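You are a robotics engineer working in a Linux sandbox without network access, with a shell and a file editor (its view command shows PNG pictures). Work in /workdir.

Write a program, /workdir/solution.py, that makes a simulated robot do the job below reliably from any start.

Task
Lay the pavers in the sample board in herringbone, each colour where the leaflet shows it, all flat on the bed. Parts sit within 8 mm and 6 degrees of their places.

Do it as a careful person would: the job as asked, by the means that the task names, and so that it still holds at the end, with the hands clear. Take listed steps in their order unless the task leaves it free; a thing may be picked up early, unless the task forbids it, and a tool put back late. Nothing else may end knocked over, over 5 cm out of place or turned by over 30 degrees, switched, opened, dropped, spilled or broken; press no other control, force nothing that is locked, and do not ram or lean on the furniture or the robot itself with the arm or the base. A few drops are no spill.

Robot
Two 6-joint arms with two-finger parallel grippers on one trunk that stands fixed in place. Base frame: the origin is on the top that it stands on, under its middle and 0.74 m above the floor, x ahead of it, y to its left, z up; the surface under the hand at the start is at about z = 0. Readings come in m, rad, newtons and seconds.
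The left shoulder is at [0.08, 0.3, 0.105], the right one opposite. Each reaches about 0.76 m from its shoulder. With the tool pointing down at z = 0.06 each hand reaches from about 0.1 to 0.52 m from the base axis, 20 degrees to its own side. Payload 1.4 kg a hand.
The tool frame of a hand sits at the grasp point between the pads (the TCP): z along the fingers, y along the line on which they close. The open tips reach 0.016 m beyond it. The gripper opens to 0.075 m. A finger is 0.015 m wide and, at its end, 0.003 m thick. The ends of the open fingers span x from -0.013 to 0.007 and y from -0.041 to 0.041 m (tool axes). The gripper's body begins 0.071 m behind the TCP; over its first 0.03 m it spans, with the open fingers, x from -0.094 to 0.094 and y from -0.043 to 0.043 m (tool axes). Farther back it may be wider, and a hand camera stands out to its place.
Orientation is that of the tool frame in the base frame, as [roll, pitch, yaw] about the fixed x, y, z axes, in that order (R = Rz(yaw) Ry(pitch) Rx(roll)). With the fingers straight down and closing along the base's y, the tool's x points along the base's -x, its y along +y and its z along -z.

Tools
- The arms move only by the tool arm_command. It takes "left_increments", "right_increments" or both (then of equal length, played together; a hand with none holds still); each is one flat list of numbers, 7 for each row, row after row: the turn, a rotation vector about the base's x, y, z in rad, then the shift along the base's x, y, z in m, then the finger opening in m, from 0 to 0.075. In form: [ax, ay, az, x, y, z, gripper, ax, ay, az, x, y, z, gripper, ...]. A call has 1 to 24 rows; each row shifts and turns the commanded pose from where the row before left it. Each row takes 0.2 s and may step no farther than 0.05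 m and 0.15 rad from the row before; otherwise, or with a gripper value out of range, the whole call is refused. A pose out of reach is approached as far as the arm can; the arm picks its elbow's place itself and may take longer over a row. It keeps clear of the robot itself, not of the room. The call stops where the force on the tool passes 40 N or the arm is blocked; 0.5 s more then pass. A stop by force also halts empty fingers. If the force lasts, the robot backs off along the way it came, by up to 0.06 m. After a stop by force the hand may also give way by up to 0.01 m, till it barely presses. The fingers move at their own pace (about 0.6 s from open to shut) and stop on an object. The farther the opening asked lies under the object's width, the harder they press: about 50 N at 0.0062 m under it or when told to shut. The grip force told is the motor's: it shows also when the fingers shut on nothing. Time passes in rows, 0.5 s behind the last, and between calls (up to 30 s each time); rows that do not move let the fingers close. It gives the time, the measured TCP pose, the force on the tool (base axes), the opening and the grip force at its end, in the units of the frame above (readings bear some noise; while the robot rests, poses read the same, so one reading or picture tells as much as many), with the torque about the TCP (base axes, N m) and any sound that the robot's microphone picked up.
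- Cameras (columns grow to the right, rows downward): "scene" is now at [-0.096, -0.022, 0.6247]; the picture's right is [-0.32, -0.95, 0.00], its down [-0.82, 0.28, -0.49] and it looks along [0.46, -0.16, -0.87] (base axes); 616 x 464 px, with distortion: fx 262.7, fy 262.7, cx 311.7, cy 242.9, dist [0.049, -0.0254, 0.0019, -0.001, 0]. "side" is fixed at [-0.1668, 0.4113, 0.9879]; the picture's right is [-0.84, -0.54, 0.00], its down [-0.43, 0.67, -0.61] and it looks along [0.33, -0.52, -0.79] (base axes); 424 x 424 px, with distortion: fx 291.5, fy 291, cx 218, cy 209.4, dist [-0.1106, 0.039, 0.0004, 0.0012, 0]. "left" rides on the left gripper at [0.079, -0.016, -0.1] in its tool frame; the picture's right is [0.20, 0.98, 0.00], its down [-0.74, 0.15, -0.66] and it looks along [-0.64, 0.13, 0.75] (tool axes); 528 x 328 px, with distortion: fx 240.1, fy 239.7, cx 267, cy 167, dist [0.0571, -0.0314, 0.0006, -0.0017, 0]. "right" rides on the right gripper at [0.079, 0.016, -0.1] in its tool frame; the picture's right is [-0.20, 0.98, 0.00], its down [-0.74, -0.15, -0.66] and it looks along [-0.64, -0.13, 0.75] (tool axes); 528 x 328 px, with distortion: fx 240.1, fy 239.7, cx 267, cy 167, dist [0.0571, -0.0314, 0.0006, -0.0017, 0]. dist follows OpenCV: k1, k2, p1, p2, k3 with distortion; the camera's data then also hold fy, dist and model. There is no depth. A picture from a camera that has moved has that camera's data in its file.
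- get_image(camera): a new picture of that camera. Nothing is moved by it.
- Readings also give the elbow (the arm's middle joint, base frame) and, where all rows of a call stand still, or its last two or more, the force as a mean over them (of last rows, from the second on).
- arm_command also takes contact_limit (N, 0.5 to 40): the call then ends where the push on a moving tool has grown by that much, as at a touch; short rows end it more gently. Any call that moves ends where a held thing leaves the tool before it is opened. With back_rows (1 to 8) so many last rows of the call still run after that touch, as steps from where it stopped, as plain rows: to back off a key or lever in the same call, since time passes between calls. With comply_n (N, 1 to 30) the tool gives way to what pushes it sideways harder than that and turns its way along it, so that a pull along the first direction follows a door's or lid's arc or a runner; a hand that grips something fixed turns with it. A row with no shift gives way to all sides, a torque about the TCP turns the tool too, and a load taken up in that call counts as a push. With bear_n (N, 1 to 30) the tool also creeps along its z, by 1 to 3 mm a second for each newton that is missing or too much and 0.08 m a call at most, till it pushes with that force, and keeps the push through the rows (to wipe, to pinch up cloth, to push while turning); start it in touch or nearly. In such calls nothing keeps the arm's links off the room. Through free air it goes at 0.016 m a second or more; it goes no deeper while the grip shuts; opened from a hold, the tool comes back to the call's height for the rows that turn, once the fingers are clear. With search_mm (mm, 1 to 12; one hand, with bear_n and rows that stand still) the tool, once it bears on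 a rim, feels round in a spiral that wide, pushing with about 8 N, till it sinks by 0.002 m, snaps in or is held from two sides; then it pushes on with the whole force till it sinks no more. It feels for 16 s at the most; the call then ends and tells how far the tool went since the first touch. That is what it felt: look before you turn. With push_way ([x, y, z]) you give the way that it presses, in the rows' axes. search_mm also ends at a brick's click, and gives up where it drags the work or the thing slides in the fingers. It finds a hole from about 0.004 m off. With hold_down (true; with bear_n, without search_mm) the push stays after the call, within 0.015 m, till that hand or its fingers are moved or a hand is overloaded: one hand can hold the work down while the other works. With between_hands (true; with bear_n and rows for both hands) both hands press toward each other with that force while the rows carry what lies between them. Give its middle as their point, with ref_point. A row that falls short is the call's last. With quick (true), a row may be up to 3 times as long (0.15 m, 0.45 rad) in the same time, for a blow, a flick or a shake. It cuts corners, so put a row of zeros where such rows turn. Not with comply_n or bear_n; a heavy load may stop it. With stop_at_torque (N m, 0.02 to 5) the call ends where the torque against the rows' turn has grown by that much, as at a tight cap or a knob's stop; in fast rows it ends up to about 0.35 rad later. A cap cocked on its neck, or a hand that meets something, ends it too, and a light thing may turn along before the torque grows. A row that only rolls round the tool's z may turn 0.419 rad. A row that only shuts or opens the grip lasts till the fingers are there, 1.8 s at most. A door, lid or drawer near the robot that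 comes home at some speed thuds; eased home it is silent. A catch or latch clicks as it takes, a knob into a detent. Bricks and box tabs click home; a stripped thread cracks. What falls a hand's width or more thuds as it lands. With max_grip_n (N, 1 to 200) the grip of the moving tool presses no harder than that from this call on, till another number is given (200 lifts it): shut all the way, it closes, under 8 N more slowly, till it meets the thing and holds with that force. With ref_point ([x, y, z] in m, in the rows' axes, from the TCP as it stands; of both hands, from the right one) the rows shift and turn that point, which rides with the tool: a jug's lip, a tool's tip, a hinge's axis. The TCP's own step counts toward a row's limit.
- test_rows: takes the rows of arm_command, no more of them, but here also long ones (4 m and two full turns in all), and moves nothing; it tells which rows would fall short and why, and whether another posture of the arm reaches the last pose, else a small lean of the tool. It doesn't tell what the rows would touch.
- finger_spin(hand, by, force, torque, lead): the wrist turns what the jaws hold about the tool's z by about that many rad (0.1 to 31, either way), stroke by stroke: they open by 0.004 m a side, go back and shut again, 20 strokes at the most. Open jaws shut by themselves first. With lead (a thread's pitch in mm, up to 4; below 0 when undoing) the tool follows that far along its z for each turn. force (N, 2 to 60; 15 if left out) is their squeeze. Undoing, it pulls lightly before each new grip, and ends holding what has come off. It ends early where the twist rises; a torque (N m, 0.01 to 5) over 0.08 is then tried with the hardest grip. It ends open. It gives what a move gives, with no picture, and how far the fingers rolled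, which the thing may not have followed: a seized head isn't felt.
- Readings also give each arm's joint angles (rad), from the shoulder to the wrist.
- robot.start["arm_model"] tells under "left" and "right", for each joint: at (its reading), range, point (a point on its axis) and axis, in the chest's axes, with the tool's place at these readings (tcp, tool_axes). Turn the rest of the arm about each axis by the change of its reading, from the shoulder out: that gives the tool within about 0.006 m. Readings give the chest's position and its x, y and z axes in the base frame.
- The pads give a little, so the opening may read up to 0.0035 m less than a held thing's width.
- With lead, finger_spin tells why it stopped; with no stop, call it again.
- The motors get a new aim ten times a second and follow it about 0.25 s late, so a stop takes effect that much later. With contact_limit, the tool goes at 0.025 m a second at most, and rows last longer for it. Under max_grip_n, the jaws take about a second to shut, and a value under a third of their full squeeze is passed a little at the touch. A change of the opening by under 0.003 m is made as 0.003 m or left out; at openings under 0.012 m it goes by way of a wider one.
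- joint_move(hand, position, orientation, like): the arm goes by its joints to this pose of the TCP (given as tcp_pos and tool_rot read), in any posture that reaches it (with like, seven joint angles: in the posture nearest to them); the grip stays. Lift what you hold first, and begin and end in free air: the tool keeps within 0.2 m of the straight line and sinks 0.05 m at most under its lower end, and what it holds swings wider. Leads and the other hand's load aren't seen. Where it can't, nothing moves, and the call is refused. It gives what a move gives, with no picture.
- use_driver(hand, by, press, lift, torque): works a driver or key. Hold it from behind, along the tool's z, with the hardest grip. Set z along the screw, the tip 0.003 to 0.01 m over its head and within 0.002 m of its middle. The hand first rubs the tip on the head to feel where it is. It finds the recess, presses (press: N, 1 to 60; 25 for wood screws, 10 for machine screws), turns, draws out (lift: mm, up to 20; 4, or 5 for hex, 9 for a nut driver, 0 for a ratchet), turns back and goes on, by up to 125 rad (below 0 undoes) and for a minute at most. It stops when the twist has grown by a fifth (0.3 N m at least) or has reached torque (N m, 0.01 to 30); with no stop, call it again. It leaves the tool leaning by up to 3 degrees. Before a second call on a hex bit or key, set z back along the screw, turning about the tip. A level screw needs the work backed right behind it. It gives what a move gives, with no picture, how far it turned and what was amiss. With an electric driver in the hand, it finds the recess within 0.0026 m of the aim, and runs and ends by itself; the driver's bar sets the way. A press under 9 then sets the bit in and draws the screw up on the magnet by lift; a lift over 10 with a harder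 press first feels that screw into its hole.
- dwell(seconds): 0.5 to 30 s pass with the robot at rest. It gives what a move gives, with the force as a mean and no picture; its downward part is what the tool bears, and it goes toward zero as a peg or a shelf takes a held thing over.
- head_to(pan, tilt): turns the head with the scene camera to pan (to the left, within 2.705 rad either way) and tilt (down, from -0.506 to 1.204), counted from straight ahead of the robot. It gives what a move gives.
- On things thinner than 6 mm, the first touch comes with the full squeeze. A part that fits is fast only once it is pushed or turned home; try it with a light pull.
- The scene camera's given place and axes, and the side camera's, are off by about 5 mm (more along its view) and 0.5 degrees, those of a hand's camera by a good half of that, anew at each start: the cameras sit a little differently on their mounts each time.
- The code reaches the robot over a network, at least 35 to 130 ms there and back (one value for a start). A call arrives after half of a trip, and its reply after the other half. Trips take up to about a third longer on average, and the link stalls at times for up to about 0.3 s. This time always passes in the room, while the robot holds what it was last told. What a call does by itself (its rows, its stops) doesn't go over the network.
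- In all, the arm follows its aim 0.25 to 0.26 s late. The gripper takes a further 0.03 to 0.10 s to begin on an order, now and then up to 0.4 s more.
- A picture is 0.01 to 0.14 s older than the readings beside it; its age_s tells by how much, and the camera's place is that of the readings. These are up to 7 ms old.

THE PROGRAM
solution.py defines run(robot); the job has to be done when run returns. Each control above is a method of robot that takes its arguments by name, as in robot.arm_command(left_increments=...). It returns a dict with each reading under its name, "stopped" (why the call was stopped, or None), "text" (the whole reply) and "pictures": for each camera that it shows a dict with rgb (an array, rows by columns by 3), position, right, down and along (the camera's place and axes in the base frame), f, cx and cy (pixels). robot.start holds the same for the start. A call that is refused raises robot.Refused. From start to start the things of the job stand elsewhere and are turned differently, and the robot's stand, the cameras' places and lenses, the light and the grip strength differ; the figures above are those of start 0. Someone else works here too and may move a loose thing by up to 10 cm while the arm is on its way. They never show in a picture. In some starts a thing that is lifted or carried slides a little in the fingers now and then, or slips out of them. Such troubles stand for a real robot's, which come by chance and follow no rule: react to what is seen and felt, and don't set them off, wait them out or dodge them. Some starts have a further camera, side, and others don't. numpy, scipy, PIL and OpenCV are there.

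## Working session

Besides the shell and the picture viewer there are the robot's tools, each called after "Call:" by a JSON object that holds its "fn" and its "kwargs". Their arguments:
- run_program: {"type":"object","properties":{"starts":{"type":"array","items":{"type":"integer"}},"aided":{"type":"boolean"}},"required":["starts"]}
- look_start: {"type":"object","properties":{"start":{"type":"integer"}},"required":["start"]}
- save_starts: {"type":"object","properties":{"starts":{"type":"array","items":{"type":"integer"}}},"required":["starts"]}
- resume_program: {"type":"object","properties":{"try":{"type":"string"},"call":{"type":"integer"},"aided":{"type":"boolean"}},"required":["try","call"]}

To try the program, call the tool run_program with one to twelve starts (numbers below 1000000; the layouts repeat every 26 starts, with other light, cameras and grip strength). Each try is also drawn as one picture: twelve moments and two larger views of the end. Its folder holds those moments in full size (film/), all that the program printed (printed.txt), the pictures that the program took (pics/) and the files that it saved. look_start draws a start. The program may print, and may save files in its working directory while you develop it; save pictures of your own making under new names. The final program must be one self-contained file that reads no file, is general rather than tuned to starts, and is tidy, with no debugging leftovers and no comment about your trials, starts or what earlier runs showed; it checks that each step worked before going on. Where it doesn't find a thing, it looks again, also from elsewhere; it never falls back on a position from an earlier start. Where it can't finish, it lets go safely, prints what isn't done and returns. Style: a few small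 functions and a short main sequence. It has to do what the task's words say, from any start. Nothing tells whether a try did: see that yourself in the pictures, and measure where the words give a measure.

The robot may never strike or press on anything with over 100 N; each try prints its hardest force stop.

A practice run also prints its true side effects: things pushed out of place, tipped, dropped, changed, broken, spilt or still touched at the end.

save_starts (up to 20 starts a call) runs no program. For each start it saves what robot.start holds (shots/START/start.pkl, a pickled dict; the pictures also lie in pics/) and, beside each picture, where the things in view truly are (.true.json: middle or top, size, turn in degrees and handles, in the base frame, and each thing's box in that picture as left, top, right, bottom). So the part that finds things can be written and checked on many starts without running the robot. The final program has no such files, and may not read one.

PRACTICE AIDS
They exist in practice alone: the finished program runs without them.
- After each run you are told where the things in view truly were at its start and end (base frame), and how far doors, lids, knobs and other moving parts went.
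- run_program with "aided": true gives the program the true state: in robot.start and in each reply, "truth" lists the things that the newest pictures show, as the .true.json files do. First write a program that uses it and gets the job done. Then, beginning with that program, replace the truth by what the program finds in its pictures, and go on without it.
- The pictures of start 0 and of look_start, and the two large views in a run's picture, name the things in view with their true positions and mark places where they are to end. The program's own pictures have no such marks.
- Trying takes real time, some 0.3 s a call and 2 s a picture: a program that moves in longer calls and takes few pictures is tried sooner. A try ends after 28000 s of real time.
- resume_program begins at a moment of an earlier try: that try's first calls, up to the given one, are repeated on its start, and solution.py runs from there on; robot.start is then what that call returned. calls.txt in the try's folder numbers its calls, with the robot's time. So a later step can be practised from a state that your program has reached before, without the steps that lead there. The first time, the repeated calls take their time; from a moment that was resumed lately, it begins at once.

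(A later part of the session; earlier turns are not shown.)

```bash
cd /workdir && ls src dev && cat src/a_*.py src/b_*.py
```

```text
dev:
ed.py
exp1.py
exp2.py
exp3.py
exp4.py
exp5.py
exp6.py
exp_common.py
kin.py
lib.py
mk.sh
mont.py
mot.py
pics.py
score.py
solution_013.py
src_013
t1.py
t10.py
t11.py
t12.py
t13.py
t2.py
t3.py
t4.py
t5.py
t6.py
t7.py
t8.py
t9.py
truth.py
u1.py
u2.py
u3.py
v1.py
v10.py
v11.py
v12.py
v13.py
v14.py
v2.py
v3.py
v4.py
v5.py
v6.py
v7.py
v8.py
v9.py
vis.py
w1.py
w2.py
w3.py
w4.py
w5.py
w6.py
w7.py
x1.py
x2.py
x3.py
x4.py
x5.py
x6.py

src:
a_base.py
b_vision.py
c_arm.py
d_world.py
e_plan.py
f_steps.py
z_debug.py
"""Lay the pavers in the sample board in herringbone, in the order of the leaflet.

The head camera finds the board and the pavers. Each paver is gripped by its top edge and steered
by the hand camera, which fits box models to the edges in its pictures. Units: m and rad.
"""
from contextlib import suppress
from itertools import product

import cv2
import numpy as np
from numpy.linalg import inv, norm
from scipy import ndimage
from scipy.linalg import block_diag
from scipy.spatial import ConvexHull
from scipy.spatial.transform import Rotation

# ---------------------------------------------------------------- the job

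WIDTH, THICK, CHAMFER, PITCH = 0.05, 0.025, 0.003, 0.052
LENGTH = {"red": 0.102, "dark": 0.102, "buff": 0.05}
INNER, RIM, RIM_TOP, BED = np.array([0.156, 0.104]), 0.013, 0.026, 0.012
LAID_TOP = BED + THICK

# The leaflet's steps, seen with the board's label on top: colour, column and row of the middle.
# Dark pavers stand upright in that view. The last two numbers move a paver by so many mm to the
# right and up, closer to those before it, which leaves room for the ones that go in between.
PATTERN = [
    ("buff", 0, 0, -0.5, 0.3), ("dark", 0, 1.5, -0.5, 1.3), ("dark", 1, 0.5, -1.7, 0.3),
    ("buff", 2, 0, -2.9, 0.3), ("red", 3.5, 0, -3.5, 0.3), ("red", 2.5, 1, -2.9, 1.3),
    ("dark", 5, 0.5, 0.5, 0.3), ("red", 1.5, 2, -1.7, 2.0), ("red", 0.5, 3, -0.5, 0.7),
    ("dark", 4, 1.5, 1.0, 1.3), ("dark", 3, 2.5, 0.7, 0.7), ("buff", 2, 3, 0.0, 0.7),
    ("buff", 5, 2, 0.3, 1.3), ("red", 4.5, 3, 0.0, 0.7),
]


class GiveUp(Exception):
    """The job cannot go on."""


class Slipped(Exception):
    """The held paver has left the fingers."""


# ---------------------------------------------------------------- poses (4 x 4 matrices)

def twist(step):
    """The pose of a shift and a rotation vector, six numbers."""
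    place = np.eye(4)
    place[:3, 3] = step[:3]
    place[:3, :3] = cv2.Rodrigues(np.array(step[3:], float))[0]
    return place


def untwist(place):
    return np.r_[place[:3, 3], Rotation.from_matrix(place[:3, :3]).as_rotvec()]


def pose(x=0.0, y=0.0, z=0.0, roll=0.0, pitch=0.0, yaw=0.0):
    cr, cp, cy, sr, sp, sy = *np.cos([roll, pitch, yaw]), *np.sin([roll, pitch, yaw])
    return np.array([[cy * cp, cy * sp * sr - sy * cr, cy * sp * cr + sy * sr, x],
                     [sy * cp, sy * sp * sr + cy * cr, sy * sp * cr - cy * sr, y],
                     [-sp, cp * sr, cp * cr, z], [0, 0, 0, 1]])


def apply(place, points):
    return np.asarray(points) @ place[:3, :3].T + place[:3, 3]


def yaw_of(place):
    return np.arctan2(place[1, 0], place[0, 0])


def flat(place, height):
    """The pose of a paver that lies level at this height, over the same spot."""
    return pose(*place[:2, 3], height + THICK / 2, yaw=yaw_of(place))


def planar(shift, turn):
    """The doubt (the root of a covariance) about the pose of a thing that lies flat."""
    return np.diag([shift, shift, 0, 0, 0, turn])


def spatial(shift, turn):
    return np.diag(np.repeat([shift, turn], 3))


# ---------------------------------------------------------------- things and pictures

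# Lightness and two hues (see tones), each less that of the table.
TONES = {"table": (0, 0, 0), "sand": (0.02, 0.41, 0.79), "wood": (-0.04, 0.66, 1.27),
         "green": (-0.2, -0.49, 0.45), "red": (-0.13, 1.19, 1.12), "dark": (-0.13, 0.24, 0.31),
         "buff": (0.06, 0.51, 1.09), "white": (0.28, 0.24, 0.35)}
CORNERS = np.array([[x, y, z] for x in (-1, 1) for y in (-1, 1) for z in (-1, 1)], float)
EDGES = [(i, j) for i in range(8) for j in range(i) if i ^ j in (1, 2, 4)]
SIDE_SHADE, JOINT_SHADE = 0.16, np.array([-0.24, 0.07, 0.09])


def tones(rgb):
    """Colours as lightness and two hues; light and colour cast only add a constant to them."""
    return np.log(rgb + 8) @ np.float32([[0.133, 1.5, 0.75], [0.133, -1.5, 0.75], [0.133, 0, -1.5]])


def sample(image, pixels):
    flat = pixels.reshape(-1, pixels.shape[-2], 2).astype(np.float32)
    found = cv2.remap(image, flat, None, cv2.INTER_LINEAR)
    return found.reshape(pixels.shape[:-1] + image.shape[2:])


class Thing:
    """A rigid thing made of boxes, each with its middle, half size, colour and side shade."""

    def __init__(self, kind, place, half, boxes):
        self.kind, self.place, self.half, self.boxes = kind, place, np.array(half), boxes
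        points, ways = [], []
        for middle, size, _, _ in boxes:
            for a, b in (middle + CORNERS * size)[EDGES,]:
                count = max(int(norm(b - a) / 0.003), 1)
                points += list(a + np.outer(np.arange(count) + 0.5, b - a) / count)
                ways += [(b - a) / count] * count
        self.points, self.ways = np.array(points), np.array(ways)
        self.doubt = planar(0, 0)

    def corners(self):
        return apply(self.place, CORNERS * self.half)


def new_paver(kind, place):
    half = np.array([LENGTH[kind], WIDTH, THICK]) / 2
    body = ([0, 0, -CHAMFER / 2], half - [0, 0, CHAMFER / 2], kind, SIDE_SHADE)
    crown = ([0, 0, half[2] - CHAMFER / 2], [*half[:2] - CHAMFER, CHAMFER / 2], kind, 0)
    return Thing(kind, place, half, [body, crown])


def new_board(place):
    """The board, with its origin on the table under its middle and y toward its label."""
    (a, b), z = INNER, RIM_TOP / 2
    boxes = [([0, s * (b + RIM / 2), z], [a + RIM, RIM / 2, z], "wood", SIDE_SHADE) for s in (1, -1)]
    boxes += [([s * (a + RIM / 2), 0, z], [RIM / 2, b, z], "wood", SIDE_SHADE) for s in (1, -1)]
    boxes += [([0, 0, BED / 2], [a, b, BED / 2], "sand", 0),
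              ([0, b + RIM + 0.0163, 0.0113], [0.11, 0.0163, 0.0113], "green", 0)]
    return Thing("board", place, [a + RIM, b + RIM, RIM_TOP], boxes)


def gap(things, points, axes=2):
    """The least distance from each point to the things, from above or in space; below 0 inside one."""
    return np.min([(abs(apply(inv(thing.place), points) - middle) - size)[..., :axes].max(-1)
                   for thing in things for middle, size, _, _ in thing.boxes], 0)


def ground(things, points):
    """The height of what lies under each point."""
    return np.max([(thing.place[2, 3] + middle[2] + size[2])
                   * (abs(apply(inv(thing.place), points) - middle) < size)[:, :2].all(1)
                   for thing in things for middle, size, _, _ in thing.boxes], 0)


class View:
    """A picture freed of distortion. Its camera sits at mount on a holder that is at place."""

    def __init__(self, picture):
        self.focal = np.array([picture["f"], picture.get("fy", picture["f"])])
        self.centre = np.array([picture["cx"], picture["cy"]])
        lens = np.vstack([np.c_[np.diag(self.focal), self.centre], [0, 0, 1]])
        size = picture["rgb"].shape[1::-1]
        dist = np.array(picture.get("dist", np.zeros(5)), float)
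        source, _ = cv2.initUndistortRectifyMap(lens, dist, None, lens, size, cv2.CV_32FC2)
        self.rgb = cv2.remap(np.float32(picture["rgb"]), source, None, cv2.INTER_CUBIC).clip(0, 255)
        self.usable = np.uint8(((source > 1) & (source < np.subtract(size, 2))).all(2))
        axes = Rotation.from_matrix(np.c_[picture["right"], picture["down"], picture["along"]])
        self.place, self.mount = twist([*picture["position"], *axes.as_rotvec()]), np.eye(4)

    def camera(self):
        return self.place @ self.mount

    def project(self, points):
        local = apply(inv(self.camera()), points)
        return local[..., :2] / np.maximum(local[..., 2:], 0.003) * self.focal + self.centre

    def paint(self, image, points, value):
        """Fill the outline of a convex body in an image of this view's size."""
        cv2.fillConvexPoly(image, cv2.convexHull(np.int32(self.project(points).round())), value)

    def render(self, scene, pixels):
        """The depth and the tones that the scene would show at these pixels."""
        camera = self.camera()
        rays = np.c_[(pixels - self.centre) / self.focal, np.ones(len(pixels))] @ camera[:3, :3].T
        depth = camera[2, 3] / np.maximum(-rays[:, 2], 1e-3)
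        tone, faces = np.zeros_like(rays), np.zeros_like(rays)
        for thing in scene:
            slow, eye = 1 / (rays @ thing.place[:3, :3] + 1e-12), apply(inv(thing.place), camera[:3, 3])
            for middle, size, colour, shade in thing.boxes:
                mid, span = (middle - eye) * slow, size * abs(slow)
                enter = (mid - span).max(1)
                hit = (enter > 0) & (enter < depth) & (enter < (mid + span).min(1))
                face = (np.eye(3)[(mid - span)[hit].argmax(1)] * -np.sign(slow[hit])) @ thing.place[:3, :3].T
                depth[hit], faces[hit] = enter[hit], face * (shade > 0)
                tone[hit] = TONES[colour] - np.outer(1 - abs(face[:, 2]), [shade, 0, 0])
        in_joint = faces.any(1) & (gap(scene, camera[:3, 3] + rays * depth[:, None] + 0.007 * faces, 3) < 0)
        tone[in_joint] = 0.7 * tone[in_joint] + JOINT_SHADE
        return depth, tone


# ---------------------------------------------------------------- fitting models to edges

def visible_edges(view, scene, things):
    """Points on the things' visible edges: place, owner, pixel, normal, step in tone and trust.
    Shadows shift creases, so these are trusted less than outlines."""
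    points = np.vstack([apply(t.place, t.points) for t in things])
    ways = np.vstack([t.ways @ t.place[:3, :3].T for t in things])
    owner = np.repeat(range(len(things)), [len(t.points) for t in things])
    pixels, depth = view.project(points), apply(inv(view.camera()), points)[:, 2]
    along = view.project(points + ways) - pixels
    length = norm(along, axis=1) + 1e-9
    inside = sample(cv2.erode(view.usable, np.ones((7, 7)), borderValue=0), pixels) > 0
    keep = inside & (depth > 0.03) & (np.diff(np.cumsum(length) // 5, prepend=0) > 0)
    normals = along[:, ::-1] * [1, -1] / length[:, None]
    points, owner, pixels, depth, normals = (a[keep] for a in (points, owner, pixels, depth, normals))
    seen, tone = view.render(scene, np.vstack([pixels, pixels + normals, pixels - normals]))
    beyond, steps = seen.reshape(3, -1) - depth, np.subtract(*np.split(tone, 3)[1:])
    sharp = np.array([t.kind != "board" for t in things])[owner]  # the rim's shading is too soft
    keep = (beyond[0] > -0.0007) & (norm(steps[:, 1:], axis=1) + sharp * abs(steps[:, 0]) > 0.06)
    trust = np.where(beyond.max(0) > 0.025 * depth, 1, 0.3)
    return [a[keep] for a in (points, owner, pixels, normals, steps, trust)]


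def edge_scores(view, pixels, normals, steps, reach):
    """Along each normal: how like the expected step the picture is, and where its edges peak."""
    offsets = np.arange(-reach - 2, reach + 2.1, 0.5)
    lines = pixels[:, None] + offsets[:, None] * normals[:, None]
    along = normals[:, None, ::-1] * [-1, 1]
    rgb = np.mean([sample(view.rgb, lines + k * along) for k in (-2, -1, 0, 1, 2)], 0)
    usable, tone = sample(view.usable, lines), tones(rgb)
    found, size = tone[:, 8:] - tone[:, :-8], norm(steps, axis=1)[:, None]
    agree = np.maximum(np.einsum("ntc,nc->nt", found, steps) / size, 0)
    score = np.minimum(agree / (0.6 * size), 1) * (agree / (norm(found, axis=2) + 1e-6)) ** 2
    slope = norm(rgb[:, 5:-1] - rgb[:, 1:-5], axis=2)
    a, b, c = slope[:, :-2], slope[:, 1:-1], slope[:, 2:]
    peak = (b >= a) & (b > c)
    where = offsets[4:-4] + 0.25 * peak * (a - c) / np.minimum(a - 2 * b + c, -1e-6)
    return score * usable[:, 8:] * usable[:, :-8] * peak, where


def coarse_step(effect, score, reach):
    """Search at random for the step, in units of the doubt, that brings most points onto edges."""
    basis, gain, ways = np.linalg.svd(effect, full_matrices=False)
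    basis, ways, gain = (basis * gain)[:, :6], ways[:6], gain[:6] / np.sqrt(len(effect)) + 1e-9
    random = np.random.default_rng(0)
    trials = random.normal(size=(4000, 6)) * 1.3
    for blur in np.geomspace(reach / 6, 1, 6):
        spread = ndimage.maximum_filter1d(score, int(4 * blur) | 1, mode="constant")
        spread = np.pad(ndimage.gaussian_filter1d(spread, blur), ((0, 0), (1, 1)))
        index = (2 * (trials @ basis.T + reach) + 1.5).astype(int).clip(0, spread.shape[1] - 1)
        value = spread[np.arange(len(spread)), index].mean(1) - 0.003 * (trials ** 2).sum(1)
        best = trials[np.argsort(-value)[:60]]
        trials = np.vstack([best, best.repeat(25, 0)
                            + random.normal(size=(1500, 6)) * np.minimum(0.5, 0.5 * blur / gain)])
    return best[0] @ ways


def fine_step(effect, score, where, trust, done):
    """Robust least squares on the edges nearby. Gives the step, its covariance and each point's support."""
    step = np.zeros_like(done)
    for width in np.geomspace(2, 0.7, 6):
        weight = score * np.exp(-0.5 * ((where - (effect @ step)[:, None]) / width) ** 2)
        weight /= weight.sum(1, keepdims=True) + 0.08
        support, scaled = weight.sum(1), effect.T * trust / (1.5 * width) ** 2
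        covariance = inv(scaled * support @ effect + np.eye(len(done)))
        step = covariance @ (scaled @ (weight * where).sum(1) - done)
    return step, covariance, support


def align(view, scene, doubt, reaches=(40, 12, 4, 4)):
    """Move the things in doubt, and the view if it is there too, till their edges meet the picture's,
    and narrow their doubts. Gives for each thing the share of its edges that the picture bears out."""
    things = [mover for mover in doubt if mover is not view]
    first, spread = [mover.place for mover in doubt], block_diag(*doubt.values())
    done = np.zeros(len(spread))
    for reach in reaches:
        points, owner, pixels, normals, steps, trust = visible_edges(view, scene, things)
        if len(points) < 10:
            return dict.fromkeys(things, 0)
        pull = np.stack([((view.project(points + 1e-4 * axis) - pixels) * normals).sum(1) / 1e-4
                         for axis in np.eye(3)], 1)
        effect = []
        for mover in doubt:
            local = pull @ mover.place[:3, :3]
            sign = -1 if mover is view else (owner == things.index(mover))[:, None]
            effect.append(sign * np.c_[local, np.cross(apply(inv(mover.place), points), local)])
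        effect = np.hstack(effect) @ spread
        score, where = edge_scores(view, pixels, normals, steps, reach)
        if reach > 5:
            step = coarse_step(effect, score, reach)
        else:
            step, covariance, support = fine_step(effect, score, where, trust, done)
        done += step
        for mover, place, change in zip(doubt, first, (spread @ done).reshape(-1, 6)):
            mover.place = place @ twist(change)
    for k, mover in enumerate(doubt):
        doubt[mover] = doubt[mover] @ np.linalg.cholesky(covariance[6 * k:6 * k + 6, 6 * k:6 * k + 6])
    return {t: support[owner == k].sum() / max((owner == k).sum(), 10) for k, t in enumerate(things)}


# ---------------------------------------------------------------- finding things on the table

CELL = 0.004
GRID = np.stack(np.meshgrid(np.arange(-0.2, 0.85, CELL), np.arange(-0.95, 0.95, CELL), [0],
                            indexing="ij"), -1)[:, :, 0]


def colour_masks(view):
    """A mask for each colour, judged against the table, which is the bluest large area."""
    tone = tones(cv2.GaussianBlur(view.rgb, (0, 0), 0.7))
    usable = tone[view.usable > 0]
    table = np.median(usable[usable[:, 2] < np.quantile(usable[:, 2], 0.25)], 0)
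    misfit = [norm((tone - table - known) * [0.75, 1, 1], axis=2) for known in TONES.values()]
    nearest = np.argmin(misfit, 0)
    return {name: np.float32(nearest == k) * view.usable for k, name in enumerate(TONES)}


def from_above(view, mask, height):
    return sample(mask, view.project(GRID + [0, 0, height]))


def band(half, yaw, inner, outer):
    """A filter that averages over what lies between two margins around a turned rectangle."""
    count = int((norm(half[:2]) + 0.03) / CELL)
    grid = np.moveaxis(np.mgrid[-count:count + 1, -count:count + 1], 0, -1) * CELL
    beyond = (abs(grid @ pose(yaw=yaw)[:2, :2]) - half[:2]).max(2)
    inside = np.float32((beyond > inner) & (beyond <= outer))
    return inside / inside.sum()


def matches(half, layers, least):
    """Poses (x, y, yaw) of a rectangle where the weighted bands of the layers sum up best."""
    yaws = np.arange(0, np.pi, np.pi / 24)
    scores = np.array([sum(cv2.filter2D(layer, -1, sum(w * band(half, yaw, a, b) for a, b, w in bands))
                           for layer, bands in layers) for yaw in yaws])
    best, found = scores.max(0), []
    while best.max() > least and len(found) < 8:
        cell = np.unravel_index(best.argmax(), best.shape)
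        found.append(pose(*GRID[cell], yaw=yaws[scores[:, cell[0], cell[1]].argmax()]))
        best[norm(GRID - GRID[cell], axis=2) < 1.6 * half[1]] = 0
    return found


def find_board(view, masks):
    """The board in this view, and how well it fits."""
    tan = from_above(view, masks["wood"] + masks["buff"] + masks["sand"], RIM_TOP)
    filled = tan + from_above(view, masks["red"] + masks["dark"], RIM_TOP)
    layers = [(tan, [(-RIM, 0, 0.7), (0.015, 0.03, -0.7)]), (filled, [(-1, 0, 0.3)])]
    for place in matches(INNER + RIM, layers, 0.55)[:1]:
        label = np.mgrid[-0.11:0.11:0.004, 0.12:0.16:0.004, 0.016:0.017].reshape(3, -1).T
        turns = [place, place @ pose(yaw=np.pi)]
        green = [sample(masks["green"], view.project(apply(turn, label))).mean() for turn in turns]
        board = new_board(turns[np.argmax(green)])
        fit = align(view, [board], {board: planar(0.01, 0.05) + spatial(0.002, 0.005)}, (12, 4, 4))[board]
        if np.ptp(green) > 0.03:
            board.place = pose(*board.place[:2, 3], yaw=yaw_of(board.place))
            return board, fit
    return None, 0


def find_pavers(view, masks, known, doubt):
    """The pavers that lie flat on the table beside the known things, each with how well it fits."""
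    table = np.maximum(*(from_above(view, masks["table"], z) for z in (0, THICK)))
    found = []
    for kind in LENGTH:
        mask = masks[kind] + (masks["wood"] + masks["sand"] if kind == "buff" else 0)
        foot = np.minimum(*(from_above(view, mask, z) for z in (0.002, THICK - CHAMFER)))
        layers = [(foot, [(-1, -0.002, 0.8), (0.004, 0.012, -0.6)]), (table, [(0.004, 0.016, 0.2)])]
        for place in matches(np.array([LENGTH[kind], WIDTH]) / 2, layers, 0.55):
            paver = new_paver(kind, flat(place, 0))
            if gap(known, place[:3, 3]) > 0.01 and sample(view.usable, view.project(paver.corners())).all():
                found.append(paver)
    return {paver: align(view, known + found, {paver: doubt}, (4, 4))[paver] for paver in found}


def settle(paver, scene, x, y, yaw):
    """The pose in which the paver comes to rest on the scene at this spot."""
    sole = np.mgrid[-1:1:21j, -1:1:15j, :1].reshape(3, -1).T * (paver.half - 0.002)
    sole[:, 2] = ground(scene, apply(pose(x, y, yaw=yaw), sole))
    a, b, c, d = max((face for face in ConvexHull([*sole, (0, 0, -1)]).equations if face[2] > 0),
                     key=lambda face: face[3] / face[2])
    return pose(x, y, -d / c, -np.arcsin(b), np.arctan2(a, c), yaw) @ pose(z=THICK / 2)


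def find_fallen(view, scene, paver, lowest):
    """Search around the paver's last place, with its middle above lowest, for the resting pose that
    best explains the colours in the view. Gives how well the edges fit there."""
    rough = GRID[norm(GRID - paver.place[:3, 3] * [1, 1, 0], axis=2) < 0.14]
    pixels = view.project(rough + [0, 0, THICK])
    pixels = pixels[sample(view.usable, pixels) > 0]
    if len(pixels) < 300:
        return 0
    depth, expected = view.render(scene, pixels)
    seen = sample(tones(cv2.GaussianBlur(view.rgb, (0, 0), 1)), pixels)
    seen -= np.median(seen - expected, 0)
    unexplained = np.minimum(norm(seen - expected, axis=1), 0.5)

    def gain(spot):
        paver.place = settle(paver, scene, *spot)
        near, tone = view.render([paver], pixels)
        return (unexplained - np.minimum(norm(seen - tone, axis=1), 0.5)) @ (near < depth) \
            if paver.place[2, 3] > lowest else -np.inf

    random, best = np.random.default_rng(0), [(0, [*paver.place[:2, 3], yaw_of(paver.place)])]
    best = [(gain(spot), spot) for _, spot in best]
    for spread in (0.03, 0.012, 0.006, 0.003, 0.0015):
        spots = [best[k % len(best)][1] + random.normal(size=3) * spread * [1, 1, 18] for k in range(300)]
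        best = sorted(best + [(gain(spot), spot) for spot in spots], key=lambda pair: -pair[0])[:15]
    paver.place = settle(paver, scene, *best[0][1])
    tilt = 0.3 * np.arccos(min(paver.place[2, 2], 1))
    return align(view, scene + [paver], {paver: planar(0.002, 0.04) + spatial(tilt / 100, tilt)}, (4, 4))[paver]
```

```bash
cd /workdir && cat src/c_*.py src/d_*.py
```

```text
# ---------------------------------------------------------------- the arms

UPPER_ARM, FOREARM, FOREARM_BEND, NECK, SHOULDER = 0.264, 0.2522, 0.2402, 0.074, (0.02, 0.105)
DOWN = pose(pitch=np.pi)
WRIST_TO_TOOL = DOWN @ pose(0.044, 0, 0.1663)
LOWEST = np.array([-2.4, -1.0, 0.36, -1.52, -1.5, -2.04])
HIGHEST = np.array([2.4, 2.0, 2.95, 1.52, 1.5, 2.04])
FRICTION = np.array([6, 14, 12, 10, 10, 10]) * 1e-3  # about how far each joint trails its command
TOLERANCE = np.array([18, 18, 6, 0.6, 0.6, 1.5]) * 1e-3  # of the turn and shift in a short move
# The errors of the readings: offsets of the joints, a shift of the foot, and a rest in the tool
# frame that wanders as the arm moves.
BIAS_DOUBT = np.repeat([0.035, 0.012, 0.003, 0.012], [6, 3, 3, 3])
# Postures; the first joint is counted outward.
PARKED, DRAWN_IN = np.array([0, -0.75, 1.6, 0.3, 0, 0]), np.array([0, 0.24, 1.54, 1.36, 0, 0])
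STRETCHED, ASIDE = np.array([0, 0.3, 0.65, 0.8, 0, 0]), np.array([0.8, 0.1, 1.1, 0.7, 0, 0])
OPEN, HOVER = 0.075, 0.05

# A finger in the tool frame, y counted from its pad: its lowest point, the tip's outline as the
# hand camera sees it, and its hull. BAR is the gripper's body.
TIP = np.array([-2, 0, 15.5]) * 1e-3
TIP_OUTLINE = np.array([(8.3, 5.3, -14), (8.2, 1.8, 12.2), (8.2, -0.6, 12.2), (-3.5, -0.8, 14.5),
                        (-14, -0.8, 0)]) * 1e-3
FINGER = np.array([(9, 3, 14), (9, -2, 14), (-4, -2, 16), (-45, -2, -50), (9, 26, -52), (9, 26, -90),
                   (9, 0, -90)]) * 1e-3
BAR = np.array([(x, y, z) for x, z in ((5, -58), (30, -100)) for y in (-60, 60)]) * 1e-3


def tool_at(joints):
    """The tool's pose in the frame of the arm's foot."""
    yaw, shoulder, elbow, wrist, side, roll = joints
    fore, tilt = shoulder + elbow - FOREARM_BEND, shoulder + elbow + wrist - np.pi
    links, angles = np.array([UPPER_ARM, FOREARM, -NECK]), np.array([shoulder, fore, tilt])
    out, up = SHOULDER[0] + links @ np.sin(angles), SHOULDER[1] + links @ np.cos(angles)
    return pose(yaw=yaw) @ pose(out, 0, up, side, tilt) @ pose(yaw=roll) @ WRIST_TO_TOOL


def joints_at(tool):
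    """The inverse of tool_at, also for arrays of poses. Out of reach, the elbow is straight."""
    x, y, z = np.moveaxis((tool @ inv(WRIST_TO_TOOL))[..., :3, :], (-2, -1), (0, 1))
    yaw = np.arctan2(y[3], x[3])
    x, y = x * np.cos(yaw) + y * np.sin(yaw), y * np.cos(yaw) - x * np.sin(yaw)
    tilt = np.arctan2(x[2], z[2])
    out, up = x[3] + NECK * np.sin(tilt) - SHOULDER[0], z[3] + NECK * np.cos(tilt) - SHOULDER[1]
    cosine = (out ** 2 + up ** 2 - UPPER_ARM ** 2 - FOREARM ** 2) / (2 * UPPER_ARM * FOREARM)
    bend = np.arccos(np.clip(cosine, -1, 1))
    shoulder = np.arctan2(out, up) - np.arctan2(FOREARM * np.sin(bend), UPPER_ARM + FOREARM * np.cos(bend))
    elbow = bend + FOREARM_BEND
    return np.stack([yaw, shoulder, elbow, tilt + np.pi - shoulder - elbow,
                     -np.arcsin(np.clip(y[2], -1, 1)), np.arctan2(y[0], y[1])], -1)


def row_between(a, b):
    """The turn and shift of an arm_command row that leads from one tool pose to another."""
    return np.r_[untwist(b @ inv(a))[3:], b[:3, 3] - a[:3, 3]]


def both_fingers(points, opening):
    return [(points + [0, opening / 2, 0]) * [1, side, 1] for side in (-1, 1)]


def fingertip_shift(view, opening):
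    """How far the fingertips lie from where the view, placed at the origin, has them; or None."""
    grey, shifts = view.rgb.mean(2), np.mgrid[-12:12.1:0.5, -12:12.1:0.5].reshape(2, -1).T
    effects, found = [], []
    for side, outline in zip((-1, 1), both_fingers(TIP_OUTLINE, opening)):
        corners, pixels, outward = view.project(outline), [], []
        for a, b in zip(corners, corners[1:]):
            count = max(int(norm(b - a) / 1.5), 2)
            pixels += list(a + np.outer(np.arange(count) + 0.5, b - a) / count)
            outward += [(b - a)[::-1] * [-side, side] / norm(b - a)] * count
        pixels = pixels + shifts[:, None]
        contrast = np.tanh((sample(grey, pixels + outward) - sample(grey, pixels - outward)) / 25).mean(1)
        if contrast.max() < 0.35:
            return None
        found += list(np.average(shifts, 0, np.maximum(contrast - 0.9 * contrast.max(), 0)))
        effects += list((view.project(outline[1] + np.eye(3) * 1e-3) - corners[1]).T * 1e3)
    shift = np.linalg.lstsq(effects, found, rcond=None)[0]
    return shift if norm(effects @ shift - found) < 2 else None


class Arm:
    """An arm with its hand camera. It learns from its pictures where its tool truly is."""

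    def __init__(self, robot, side):
        self.robot, self.side, self.outward = robot, side, 1 if side == "left" else -1
        self.foot = pose(*np.add(robot.start["arm_model"][side]["point"][0], robot.start["chest position"])[:2])
        self.read(robot.start)
        self.command, self.grip = self.joints, OPEN
        self.sag, self.roughness, self.heading = np.zeros(6), np.ones(6), np.zeros(6)
        self.bias, self.covariance = np.zeros(len(BIAS_DOUBT)), np.diag(BIAS_DOUBT ** 2)
        self.mount = inv(self.place()) @ View(robot.start["pictures"][side]).place
        self.tip_shifts = []
        self.held, self.hold = None, None  # the paver in the fingers and its pose in the tool frame

    def read(self, reply):
        tool = pose(*reply[self.side + "_tcp_pos"], *reply[self.side + "_tool_rot"])
        self.joints, self.opening = joints_at(inv(self.foot) @ tool), reply[self.side + "_opening"]

    def place(self, change=0):
        """The tool's true pose, as far as it is known."""
        bias = self.bias + change
        return pose(*bias[6:9]) @ self.foot @ tool_at(self.joints + bias[:6]) @ twist(bias[9:])

    def joints_for(self, place):
        return joints_at(inv(pose(*self.bias[6:9]) @ self.foot) @ place @ inv(twist(self.bias[9:]))) - self.bias[:6]

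    def rows(self, commands):
        tools = [tool_at(joints) for joints in [self.command, *commands]]
        return np.array([row_between(a, b) for a, b in zip(tools, tools[1:])])

    def send(self, control, rows):
        return control(**{self.side + "_increments": np.c_[rows, [self.grip] * len(rows)].ravel().tolist()})

    def play(self, commands):
        """Send joint commands as rows, long ones in parts. False if the arm was stopped or fell short."""
        before, rows = self.joints, self.rows(commands)
        parts = np.int32(np.maximum(norm(rows[:, :3], axis=1) / 0.148, norm(rows[:, 3:], axis=1) / 0.048)) + 1
        rows = np.repeat(rows / parts[:, None], parts, 0)
        for first in range(0, len(rows), 24):
            reply = self.send(self.robot.arm_command, rows[first:first + 24])
            done = not reply["stopped"] and not any("out of reach" in key for key in reply)
            if not done:
                break
        self.read(reply)
        self.forget(0.08 + 1.5 * norm(self.joints - before))
        self.command = commands[-1] if done else self.joints
        if done:
            self.note_lag(self.joints - before)
        if self.held and not self.holding():
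            raise Slipped
        return done

    def friction(self):
        """The shoulder's friction grows with its load."""
        return self.roughness * FRICTION * [1, 1 + 1.2 * np.sin(max(self.joints[1], 0)), 1, 1, 1, 1]

    def note_lag(self, step):
        """Learn each joint's sag and friction from how far it trails its command after this step."""
        lag, moved = self.command - self.joints - self.sag, abs(step) > 0.005
        way = np.where(moved, np.sign(step), np.sign(lag) * (abs(lag) > self.friction()))
        turned = (way * self.heading < 0) & (norm(step) < 0.4)
        self.roughness = np.clip(self.roughness * (1 + 0.3 * turned * (way * lag / self.friction() - 1)), 0.6, 1.8)
        self.sag = np.clip(self.sag + abs(way) * lag - way * self.friction(), -0.06, 0.06)
        self.heading = np.where(moved, way, self.heading)

    def move(self, goal, pace=0.035):
        """Go to these joint angles at so many m a row, leading each joint by its sag and friction."""
        way = np.sign(goal - self.joints) * (abs(goal - self.joints) > 1e-4)
        lead = np.where(way == 0, self.command - self.joints, self.sag + way * self.friction())
        tools = [tool_at(joints) for joints in np.linspace(self.joints, goal, 9)]
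        rows = np.array([row_between(a, b) for a, b in zip(tools, tools[1:])])
        count = 8 * max(norm(rows[:, :3], axis=1).max() / 4, norm(rows[:, 3:], axis=1).max()) / pace
        commands = np.linspace(self.joints, goal, int(count) + 2) + lead
        return self.play(np.clip([*commands, commands[-1]], LOWEST, HIGHEST))

    def best_step(self, goal):
        """A step to these joint angles that leaves out joints which would add more scatter than they mend."""
        point = self.hold @ pose(z=-THICK / 2) if self.held else pose(*TIP)
        effect = np.array([row_between(self.place() @ point, self.place(step) @ point) / TOLERANCE
                           for step in np.eye(6, len(self.bias)) * 1e-4]).T / 1e-4
        wanted, options = effect @ (goal - self.joints), []
        for used in product((0, 1), repeat=6):
            step = np.linalg.lstsq(effect * used, wanted, rcond=1e-6)[0] * used
            scatter = np.where(step * self.heading < 0, 0.35 * self.friction(), 0.001) * used
            options.append((norm(effect @ step - wanted) ** 2 + norm(effect * scatter) ** 2, step))
        return min(options, key=lambda option: option[0])[1]

    def go(self, place, pace=0.01):
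        """A short move. Where the shoulder or the elbow turns back, a small step first takes up their slack."""
        goal = self.joints_for(place)
        if (goal < LOWEST + 0.02).any() or (goal > HIGHEST - 0.02).any():
            return False
        step = self.best_step(goal)
        if (step * self.heading < 0)[1:3].any() and abs(step[1:3]).max() > 0.04:
            if not self.move(self.joints + step * 0.025 / abs(step[1:3]).max(), pace):
                return False
            step = self.best_step(goal)
        return self.move(self.joints + step, pace)

    def drawn_in(self, joints):
        """The posture near this one in which the arm swings round clear of everything."""
        return np.r_[self.outward * max(self.outward * joints[0], -0.85), DRAWN_IN[1:5], joints[5]]

    def travel(self, place):
        """A long move, from above one place to above another."""
        goal = self.joints_for(pose(z=HOVER) @ place)
        for joints in (self.drawn_in(self.joints), self.drawn_in(goal), goal):
            if not self.move(joints) and not self.move(joints):
                return False
        return True

    def can_reach(self, place):
        """Ask the robot whether its own body leaves room to travel there, and some more to steer."""
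        above = self.joints_for(pose(z=HOVER) @ place)
        around = [self.joints_for(pose(x, y, -0.003) @ place) for x, y in 0.005 * CORNERS[::2, :2]]
        path = [self.drawn_in(self.joints), *np.linspace(self.drawn_in(self.joints), self.drawn_in(above), 7)[1:],
                *np.linspace(self.drawn_in(above), above, 8)[1:], *np.clip(around, LOWEST, HIGHEST)]
        return not any("fall short" in key for key in self.send(self.robot.test_rows, self.rows(path)))

    def park(self, posture):
        """Bring the arm to a posture, by way of drawing it in if it is low."""
        goal = posture * [self.outward, 1, 1, 1, 1, 1]
        if self.place()[2, 3] < 0.2:
            self.move(self.drawn_in(self.joints))
        if abs(self.joints - goal).max() > 0.15:
            self.move(goal)

    def set_grip(self, opening):
        self.grip = opening
        self.play([self.command])
        self.forget(0.3)

    def tip(self):
        return apply(self.place(), TIP)

    def lift(self):
        """Straight up, till the fingertips hover; a second time, since the sag changes with the load."""
        goal = pose(z=max(HOVER + THICK - self.tip()[2], 0.01)) @ self.place()
        for _ in range(2):
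            self.move(np.clip(self.joints_for(goal), LOWEST, HIGHEST), 0.01)

    def holding(self):
        return abs(self.opening - WIDTH) < 0.006

    def picture(self):
        """A view from the hand camera with the fingers masked."""
        view = View(self.robot.get_image(camera=self.side)["pictures"][self.side])
        view.place, view.mount = np.eye(4), self.mount
        if self.opening > 0.07 and len(self.tip_shifts) < 9:
            shift = fingertip_shift(view, self.opening)
            self.tip_shifts += [] if shift is None else [shift]
        if self.tip_shifts:
            view.mount = pose(*-np.median(self.tip_shifts, 0)) @ self.mount
        for part in [*both_fingers(FINGER, self.opening), BAR]:
            view.paint(view.usable, part, 0)
        view.place = self.place()
        return view

    def doubt(self):
        """The doubt about the tool's pose, and the covariance of the bias with that pose."""
        back = inv(self.place())
        effect = np.array([untwist(back @ self.place(step)) for step in np.eye(len(self.bias)) * 1e-4]).T / 1e-4
        return np.linalg.cholesky(effect @ self.covariance @ effect.T), self.covariance @ effect.T

    def learn(self, seen, doubt):
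        """A Kalman filter's step: the tool was seen at this pose, and this doubt is left."""
        before, link = self.doubt()
        gain = link @ inv(before @ before.T)
        self.covariance -= gain @ (before @ before.T - doubt @ doubt.T) @ gain.T
        self.bias += gain @ untwist(inv(self.place()) @ seen)
        self.bias[9:] += untwist(inv(self.place()) @ seen)

    def forget(self, share):
        """Let the bias wander by this share of its doubt; its lasting parts do so far less."""
        share = min(share, 1) * np.repeat([0.1, 1], [9, 6])
        keep = np.sqrt(1 - share ** 2)
        self.bias *= keep
        self.covariance = self.covariance * np.outer(keep, keep) + np.diag((share * BIAS_DOUBT) ** 2)


# ---------------------------------------------------------------- what stands where

HEAD_PANS, HEAD_TILT = (0.8, 0, -0.8), 1.05
SURE_FIT = 0.68


class World:
    """The robot, and all that it knows of the table."""

    def __init__(self, robot):
        self.robot = robot
        self.arms = [Arm(robot, side) for side in ("left", "right")]
        self.board, self.laid, self.loose = None, [], []
        self.clear = np.zeros(GRID.shape[:2], bool)  # where nothing tall stands
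        self.blocked = None  # how deep each cell lies in what is not clear
        self.setbacks = []  # tool poses at which something went wrong

    def scene(self):
        return [self.board, *self.laid, *self.loose]

    def others(self, paver):
        return [thing for thing in self.scene() if thing is not paver]

    def of_kind(self, kind):
        """The loose pavers of a kind; those that lie on something have to go first."""
        pavers = [paver for paver in self.loose if paver.kind == kind]
        return [paver for paver in pavers if paver.place[2, 3] > THICK / 2 + 0.002] or pavers


def head_views(world):
    """Pictures of the whole table, with the arms in two postures so that they hide nothing."""
    for posture in (STRETCHED, PARKED):
        for arm in world.arms:
            arm.park(posture)
        for pan in HEAD_PANS[::1 if posture is PARKED else -1]:
            world.robot.head_to(pan=pan, tilt=HEAD_TILT)
            world.robot.dwell(seconds=0.5)
            yield View(world.robot.get_image(camera="scene")["pictures"]["scene"])


def hand_views(world):
    """Pictures from close above the table, as each hand sweeps round and back."""
    for arm, other in zip(world.arms, world.arms[::-1]):
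        other.park(ASIDE)
        arm.grip, yaws = OPEN, np.arange(-0.8, 1.7, 0.4)
        for yaw, roll in [*product(yaws, [1.4]), *product(yaws[::-1], [-1.4])]:
            arm.park(DRAWN_IN + [yaw, 0, 0, 0, 0, roll])
            yield arm.picture()


def place_board(world, views):
    """Take the board from the view that shows it best, unless it is still where it was."""
    board, fit = max((find_board(view, masks) for view, masks in views), key=lambda pair: pair[1])
    if fit > SURE_FIT and (not world.board or norm(board.corners() - world.board.corners(), axis=1).max() > 0.025):
        for paver in world.laid:
            paver.place = board.place @ inv(world.board.place) @ paver.place
        world.board = board


def add_loose(world, pavers):
    """Take in those of the pavers that are not known yet."""
    for paver in pavers:
        if gap(world.scene(), paver.place[:3, 3]) > 0.005 or paver.place[2, 3] > THICK / 2 + 0.002:
            world.loose.append(paver)


def survey(world):
    """Find the board, the loose pavers and the free part of the table afresh; hidden pavers stay as they were."""
    for _ in range(3):
        views = [(view, colour_masks(view)) for view in head_views(world)]
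        place_board(world, views)
        if world.board:
            break
    else:
        raise GiveUp("the board is not to be seen")
    known, fits, hidden = [world.board, *world.laid], {}, world.loose
    for view, masks in views:
        found = {p: fit for p, fit in find_pavers(view, masks, known, planar(0.005, 0.1)).items() if fit > SURE_FIT}
        if found:
            align(view, [*known, *found], {view: spatial(0.005, 0.01), **dict.fromkeys(found, planar(0.05, 0.1))}, (4, 4, 4))
        hidden = [p for p in hidden if sample(masks["table"], view.project(p.place[None, :3, 3])) < 0.5]
        for paver in found:
            view.paint(masks["table"], apply(paver.place, CORNERS * (paver.half + 0.006)), 1)
        world.clear |= from_above(view, masks["table"], 0) > 0.5
        fits.update(found)
    world.loose = []
    add_loose(world, [*sorted(fits, key=fits.get, reverse=True), *hidden])
    world.clear |= gap(world.scene(), GRID) < 0.012
    world.blocked = np.float32(ndimage.distance_transform_edt(~world.clear) * CELL)


def search(world, kind):
    """Look for a paver of this kind from the hands."""
    for view in hand_views(world):
        fits = find_pavers(view, colour_masks(view), world.scene(), planar(0.005, 0.1) + spatial(0.004, 0.03))
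        for paver in fits:
            paver.place = flat(paver.place, 0)
        add_loose(world, [paver for paver in fits if fits[paver] > SURE_FIT])
        if world.of_kind(kind):
            return


def blocked_depth(world, points):
    cells = ((points[..., :2] - GRID[0, 0, :2]) / CELL).round().astype(int).clip(0, np.subtract(GRID.shape[:2], 1))
    return world.blocked[cells[..., 0], cells[..., 1]]
```

```bash
cd /workdir && cat src/e_*.py
```

```text
# ---------------------------------------------------------------- planning

GRIP_DEPTH = 0.01
LEANS = np.array([0, 0.15, 0.3, 0.45, 0.6, -0.15, -0.3])  # of the fingers, toward the hand camera
GRASPS = np.array([pose(z=THICK / 2 - GRIP_DEPTH) @ DOWN @ pose(pitch=lean) @ pose(*-TIP) for lean in LEANS])
HAND = np.array([(x, y, -0.085) for x in (-0.095, -0.045, 0.03, 0.1) for y in (-0.045, 0.045)])
HARD_GRASP = 2.0  # above this cost, a paver is first slid elsewhere
HOOK_TILTS, STROKES = (-0.3, 0, 0.2, 0.35, 0.5, 0.6, 0.7, 0.8, 0.9), (0.03, 0.05, 0.07, 0.09, 0.11, 0.14)
HOOK_ROOM = np.array([(x, y, 0.015) for x in (-0.01, 0.008) for y in (-0.008, 0.008)])
FINGER_ROOM = np.array([(x, y, THICK / 2 - GRIP_DEPTH) for x in (-0.015, 0.01) for y in (-0.042, -0.03, 0.03, 0.042)])


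def turns(kind, place):
    """The poses in which a paver of this kind fills the same place."""
    return np.array([place @ pose(yaw=yaw) for yaw in np.arange(0, 6, np.pi / 2 if kind == "buff" else np.pi)])


def carried(places, points):
    """Points that ride with each of these poses."""
    return points @ np.swapaxes(places[..., :3, :3], -1, -2) + places[..., None, :3, 3]


def post_room(world, tools):
    """The room between the gripper's body and the robot's own posts: the neck and the arms' feet."""
    heights = np.arange(0, 0.16, 0.03)
    posts = np.array([(-0.15 * z, 0, z, 0.02) for z in heights]
                     + [(*arm.foot[:2, 3], z, 0.04) for arm in world.arms for z in heights])
    local = (posts[:, :3] - tools[..., None, :3, 3]) @ tools[..., :3, :3]
    return (norm(np.maximum(abs(local - [0, 0, -0.135]) - [0.097, 0.045, 0.065], 0), axis=-1) - posts[:, 3]).min(-1)


def strain(world, arm, tools):
    """A cost for tool poses, near joint limits, tall things and setbacks; infinite out of reach."""
    joints = np.array([arm.joints_for(pose(z=rise) @ tools) for rise in (0, HOVER)])
    margin = np.minimum(joints - LOWEST, HIGHEST - joints).min((0, -1))
    hand, room = carried(tools, HAND), post_room(world, tools)
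    cost = (3 * np.maximum(0.25 - margin, 0) + 25 * np.maximum(0.9 - joints[..., 2].min(0), 0) ** 2
            + 15 * blocked_depth(world, hand).max(-1) + 20 * np.maximum(0.06 - room, 0))
    for setback in world.setbacks:
        cost += 2 * np.maximum(1 - norm(hand - apply(setback, HAND), axis=-1).max(-1) / 0.04, 0)
    return np.where((margin > 0.08) & (room > 0.012) & (hand[..., 2].min(-1) > 0.033), cost, np.inf)


def grasp_costs(world, kind, place, others=None):
    """For each arm, lean and turn: the cost of holding a paver at this place among others."""
    places = turns(kind, place)
    costs = np.array([strain(world, arm, places @ GRASPS[:, None]) for arm in world.arms]) + abs(LEANS)[:, None] / 2
    if others:
        costs += [300 * max(0.004 - gap(others, apply(turn, FINGER_ROOM), 3).min(), 0) for turn in places]
    return costs


def best_carry(source, target):
    """From the grasp costs at two places: cost, arm, lean, turn at the source, turn at the target."""
    total = source.min(2) + target.min(2)
    arm, lean = np.unravel_index(total.argmin(), total.shape)
    return total[arm, lean], arm, lean, source[arm, lean].argmin(), target[arm, lean].argmin()


def free_spots(world, paver, others):
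    """Places on the table with room for this paver and the fingers."""
    room = np.array([(x, y, 0) for x in np.linspace(-1, 1, 7) for y in np.linspace(-1, 1, 5)]) * [
        paver.half[0] + 0.015, 0.055, 0]
    spots = np.array([pose(x, y, THICK / 2, yaw=yaw) for x in np.arange(0.1, 0.56, 0.03)
                      for y in np.arange(-0.6, 0.61, 0.03) for yaw in np.arange(0, 3, np.pi / 4)])
    points = carried(spots, room)
    return spots[(gap(others, points).min(1) > 0.005) & (blocked_depth(world, points).max(1) < 0.005)]


def plan_carry(world, kind, slot):
    """The cheapest way to bring a paver of this kind to the slot, or else to where the other hand takes it.
    Gives the arm, the paver, the grasp and the goal; or None if no paver is easy to grip."""
    at_slot = grasp_costs(world, kind, slot)
    sources = {paver: grasp_costs(world, kind, paver.place, world.others(paver)) for paver in world.of_kind(kind)}
    easiest = min(sources, key=lambda paver: sources[paver].min())
    options = [(*best_carry(at_source, at_slot), paver, slot) for paver, at_source in sources.items()]
    if sources[easiest].min() > HARD_GRASP:
        return None
    if min(option[0] for option in options) > at_slot.min() + 1:
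        for spot in free_spots(world, easiest, world.others(easiest)):
            at_spot = grasp_costs(world, kind, spot)
            cost, *first = best_carry(sources[easiest], at_spot)
            options.append((cost + best_carry(at_spot, at_slot)[0] + 0.8, *first, easiest, spot))
    cost, arm, lean, turn, goal_turn, paver, goal = min(options, key=lambda option: option[0])
    if cost == np.inf:
        raise GiveUp(f"no hand can bring a {kind} paver to its place")
    paver.place = turns(kind, paver.place)[turn]
    return world.arms[arm], paver, GRASPS[lean], turns(kind, goal)[goal_turn]


def hooks(paver, face):
    """Tool poses, with their openings and costs, behind the paver's rear face, in that face's frame."""
    rear = abs(face[:3, 0]) @ paver.half
    for tilt, skew, roll in product(HOOK_TILTS, (-0.6, -0.3, 0, 0.3, 0.6), np.arange(4) * np.pi / 2):
        tips = pose(-rear - 0.01 - 0.01 * np.tan(max(tilt, 0)), 0, 0.008 - THICK / 2, pitch=tilt, yaw=skew)
        yield tips @ DOWN @ pose(yaw=roll + skew) @ pose(*-TIP), 0.03 * round(np.cos(roll) ** 2), tilt ** 2 + abs(skew)


def push_cost(world, paver, face, length):
    """The cost of what is in the paver's way, and of gripping it where it ends."""
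    way = np.array([paver.place @ face @ pose(x=x) @ inv(face) for x in np.arange(length, 0, -0.01)])
    swept, others = carried(way, CORNERS[::2] * paver.half), world.others(paver)
    if gap([world.board], swept).min() < 0.005:
        return np.inf
    distance = min(norm(way[0, :2, 3] - arm.foot[:2, 3]) for arm in world.arms)
    at_end = min(grasp_costs(world, paver.kind, way[0], others).min(), 20 * max(distance - 0.3, 0.2))
    return at_end + 4 * length + 40 * blocked_depth(world, swept).max() + 4 * (gap(others, swept).min() < 0)


def plan_push(world, kind):
    """The cheapest way to slide a paver of this kind to where it is easier to grip.
    Gives the arm, the paver, the hook and the stroke in the paver's frame, and the opening."""
    options = []
    for paver, yaw in product(world.of_kind(kind), np.arange(4) * np.pi / 2):
        face = pose(yaw=yaw)
        tools, openings, slants = zip(*hooks(paver, face))
        for length in STROKES:
            cost = push_cost(world, paver, face, length)
            way = np.array([paver.place @ face @ pose(x=x) @ tools for x in np.linspace(0, length + 0.015, 5)])
            room = np.minimum(gap(world.others(paver), carried(way[0], HOOK_ROOM)).min(1),
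                              gap(world.others(paver), carried(way, HAND), 3).min((0, 2)) - 0.012)
            for arm in world.arms:
                costs = cost + 300 * np.maximum(0.004 - room, 0) + strain(world, arm, way[::4]).sum(0) + slants
                best = costs.argmin()
                options.append((costs[best], arm, paver, face @ tools[best],
                                face[:3, 0] * (length + 0.015), openings[best]))
    cost, *plan = min(options, key=lambda option: option[0])
    if cost == np.inf:
        raise GiveUp(f"no {kind} paver is within reach")
    return plan


def slot_of(step):
    """A step's place in the board's frame."""
    kind, column, row, right, up = step
    return pose((column - 2.5) * PITCH + right / 1000, (1.5 - row) * PITCH + up / 1000, BED + THICK / 2,
                yaw=np.pi / 2 * (kind == "dark"))


def within(world, paver, slot, walls, joint):
    """The slot shifted to keep a joint from these walls, or midway where there is no room for it."""
    middle, half = slot[:2, 3], abs(slot[:2, :3]) @ paver.half
    low, high = np.full(2, -np.inf), np.full(2, np.inf)
    for wall in walls:
        corners = apply(inv(world.board.place), wall)[:, :2]
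        before, after = middle - half - corners.max(0), corners.min(0) - middle - half
        apart = np.maximum(before, after)
        axis = apart.argmax()
        if before[axis] > after[axis]:
            low[axis] = max(low[axis], -before[axis])
        else:
            high[axis] = min(high[axis], after[axis])
    joint = np.minimum(joint, (high - low) / 2)
    return pose(*np.clip(0, low + joint, high - joint)) @ slot


def way_in(world, paver, slot):
    """Where the paver passes the tops of the laid ones, where it passes the rim, and where it is let go."""
    pavers = [laid.corners() for laid in world.laid]
    rim = [apply(world.board.place, middle + CORNERS * size) for middle, size, _, _ in world.board.boxes[:4]]
    aims = [slot]
    for walls, joint in ((pavers + rim, 0.0008), (rim, 0.0008), (rim, 0.003), (pavers + rim, 0.0002),
                         (rim, 0.0012), (pavers, 0.003)):
        aims.append(within(world, paver, aims[-1], walls, joint))
    return [world.board.place @ aims[k] for k in (6, 5, 2)]
```

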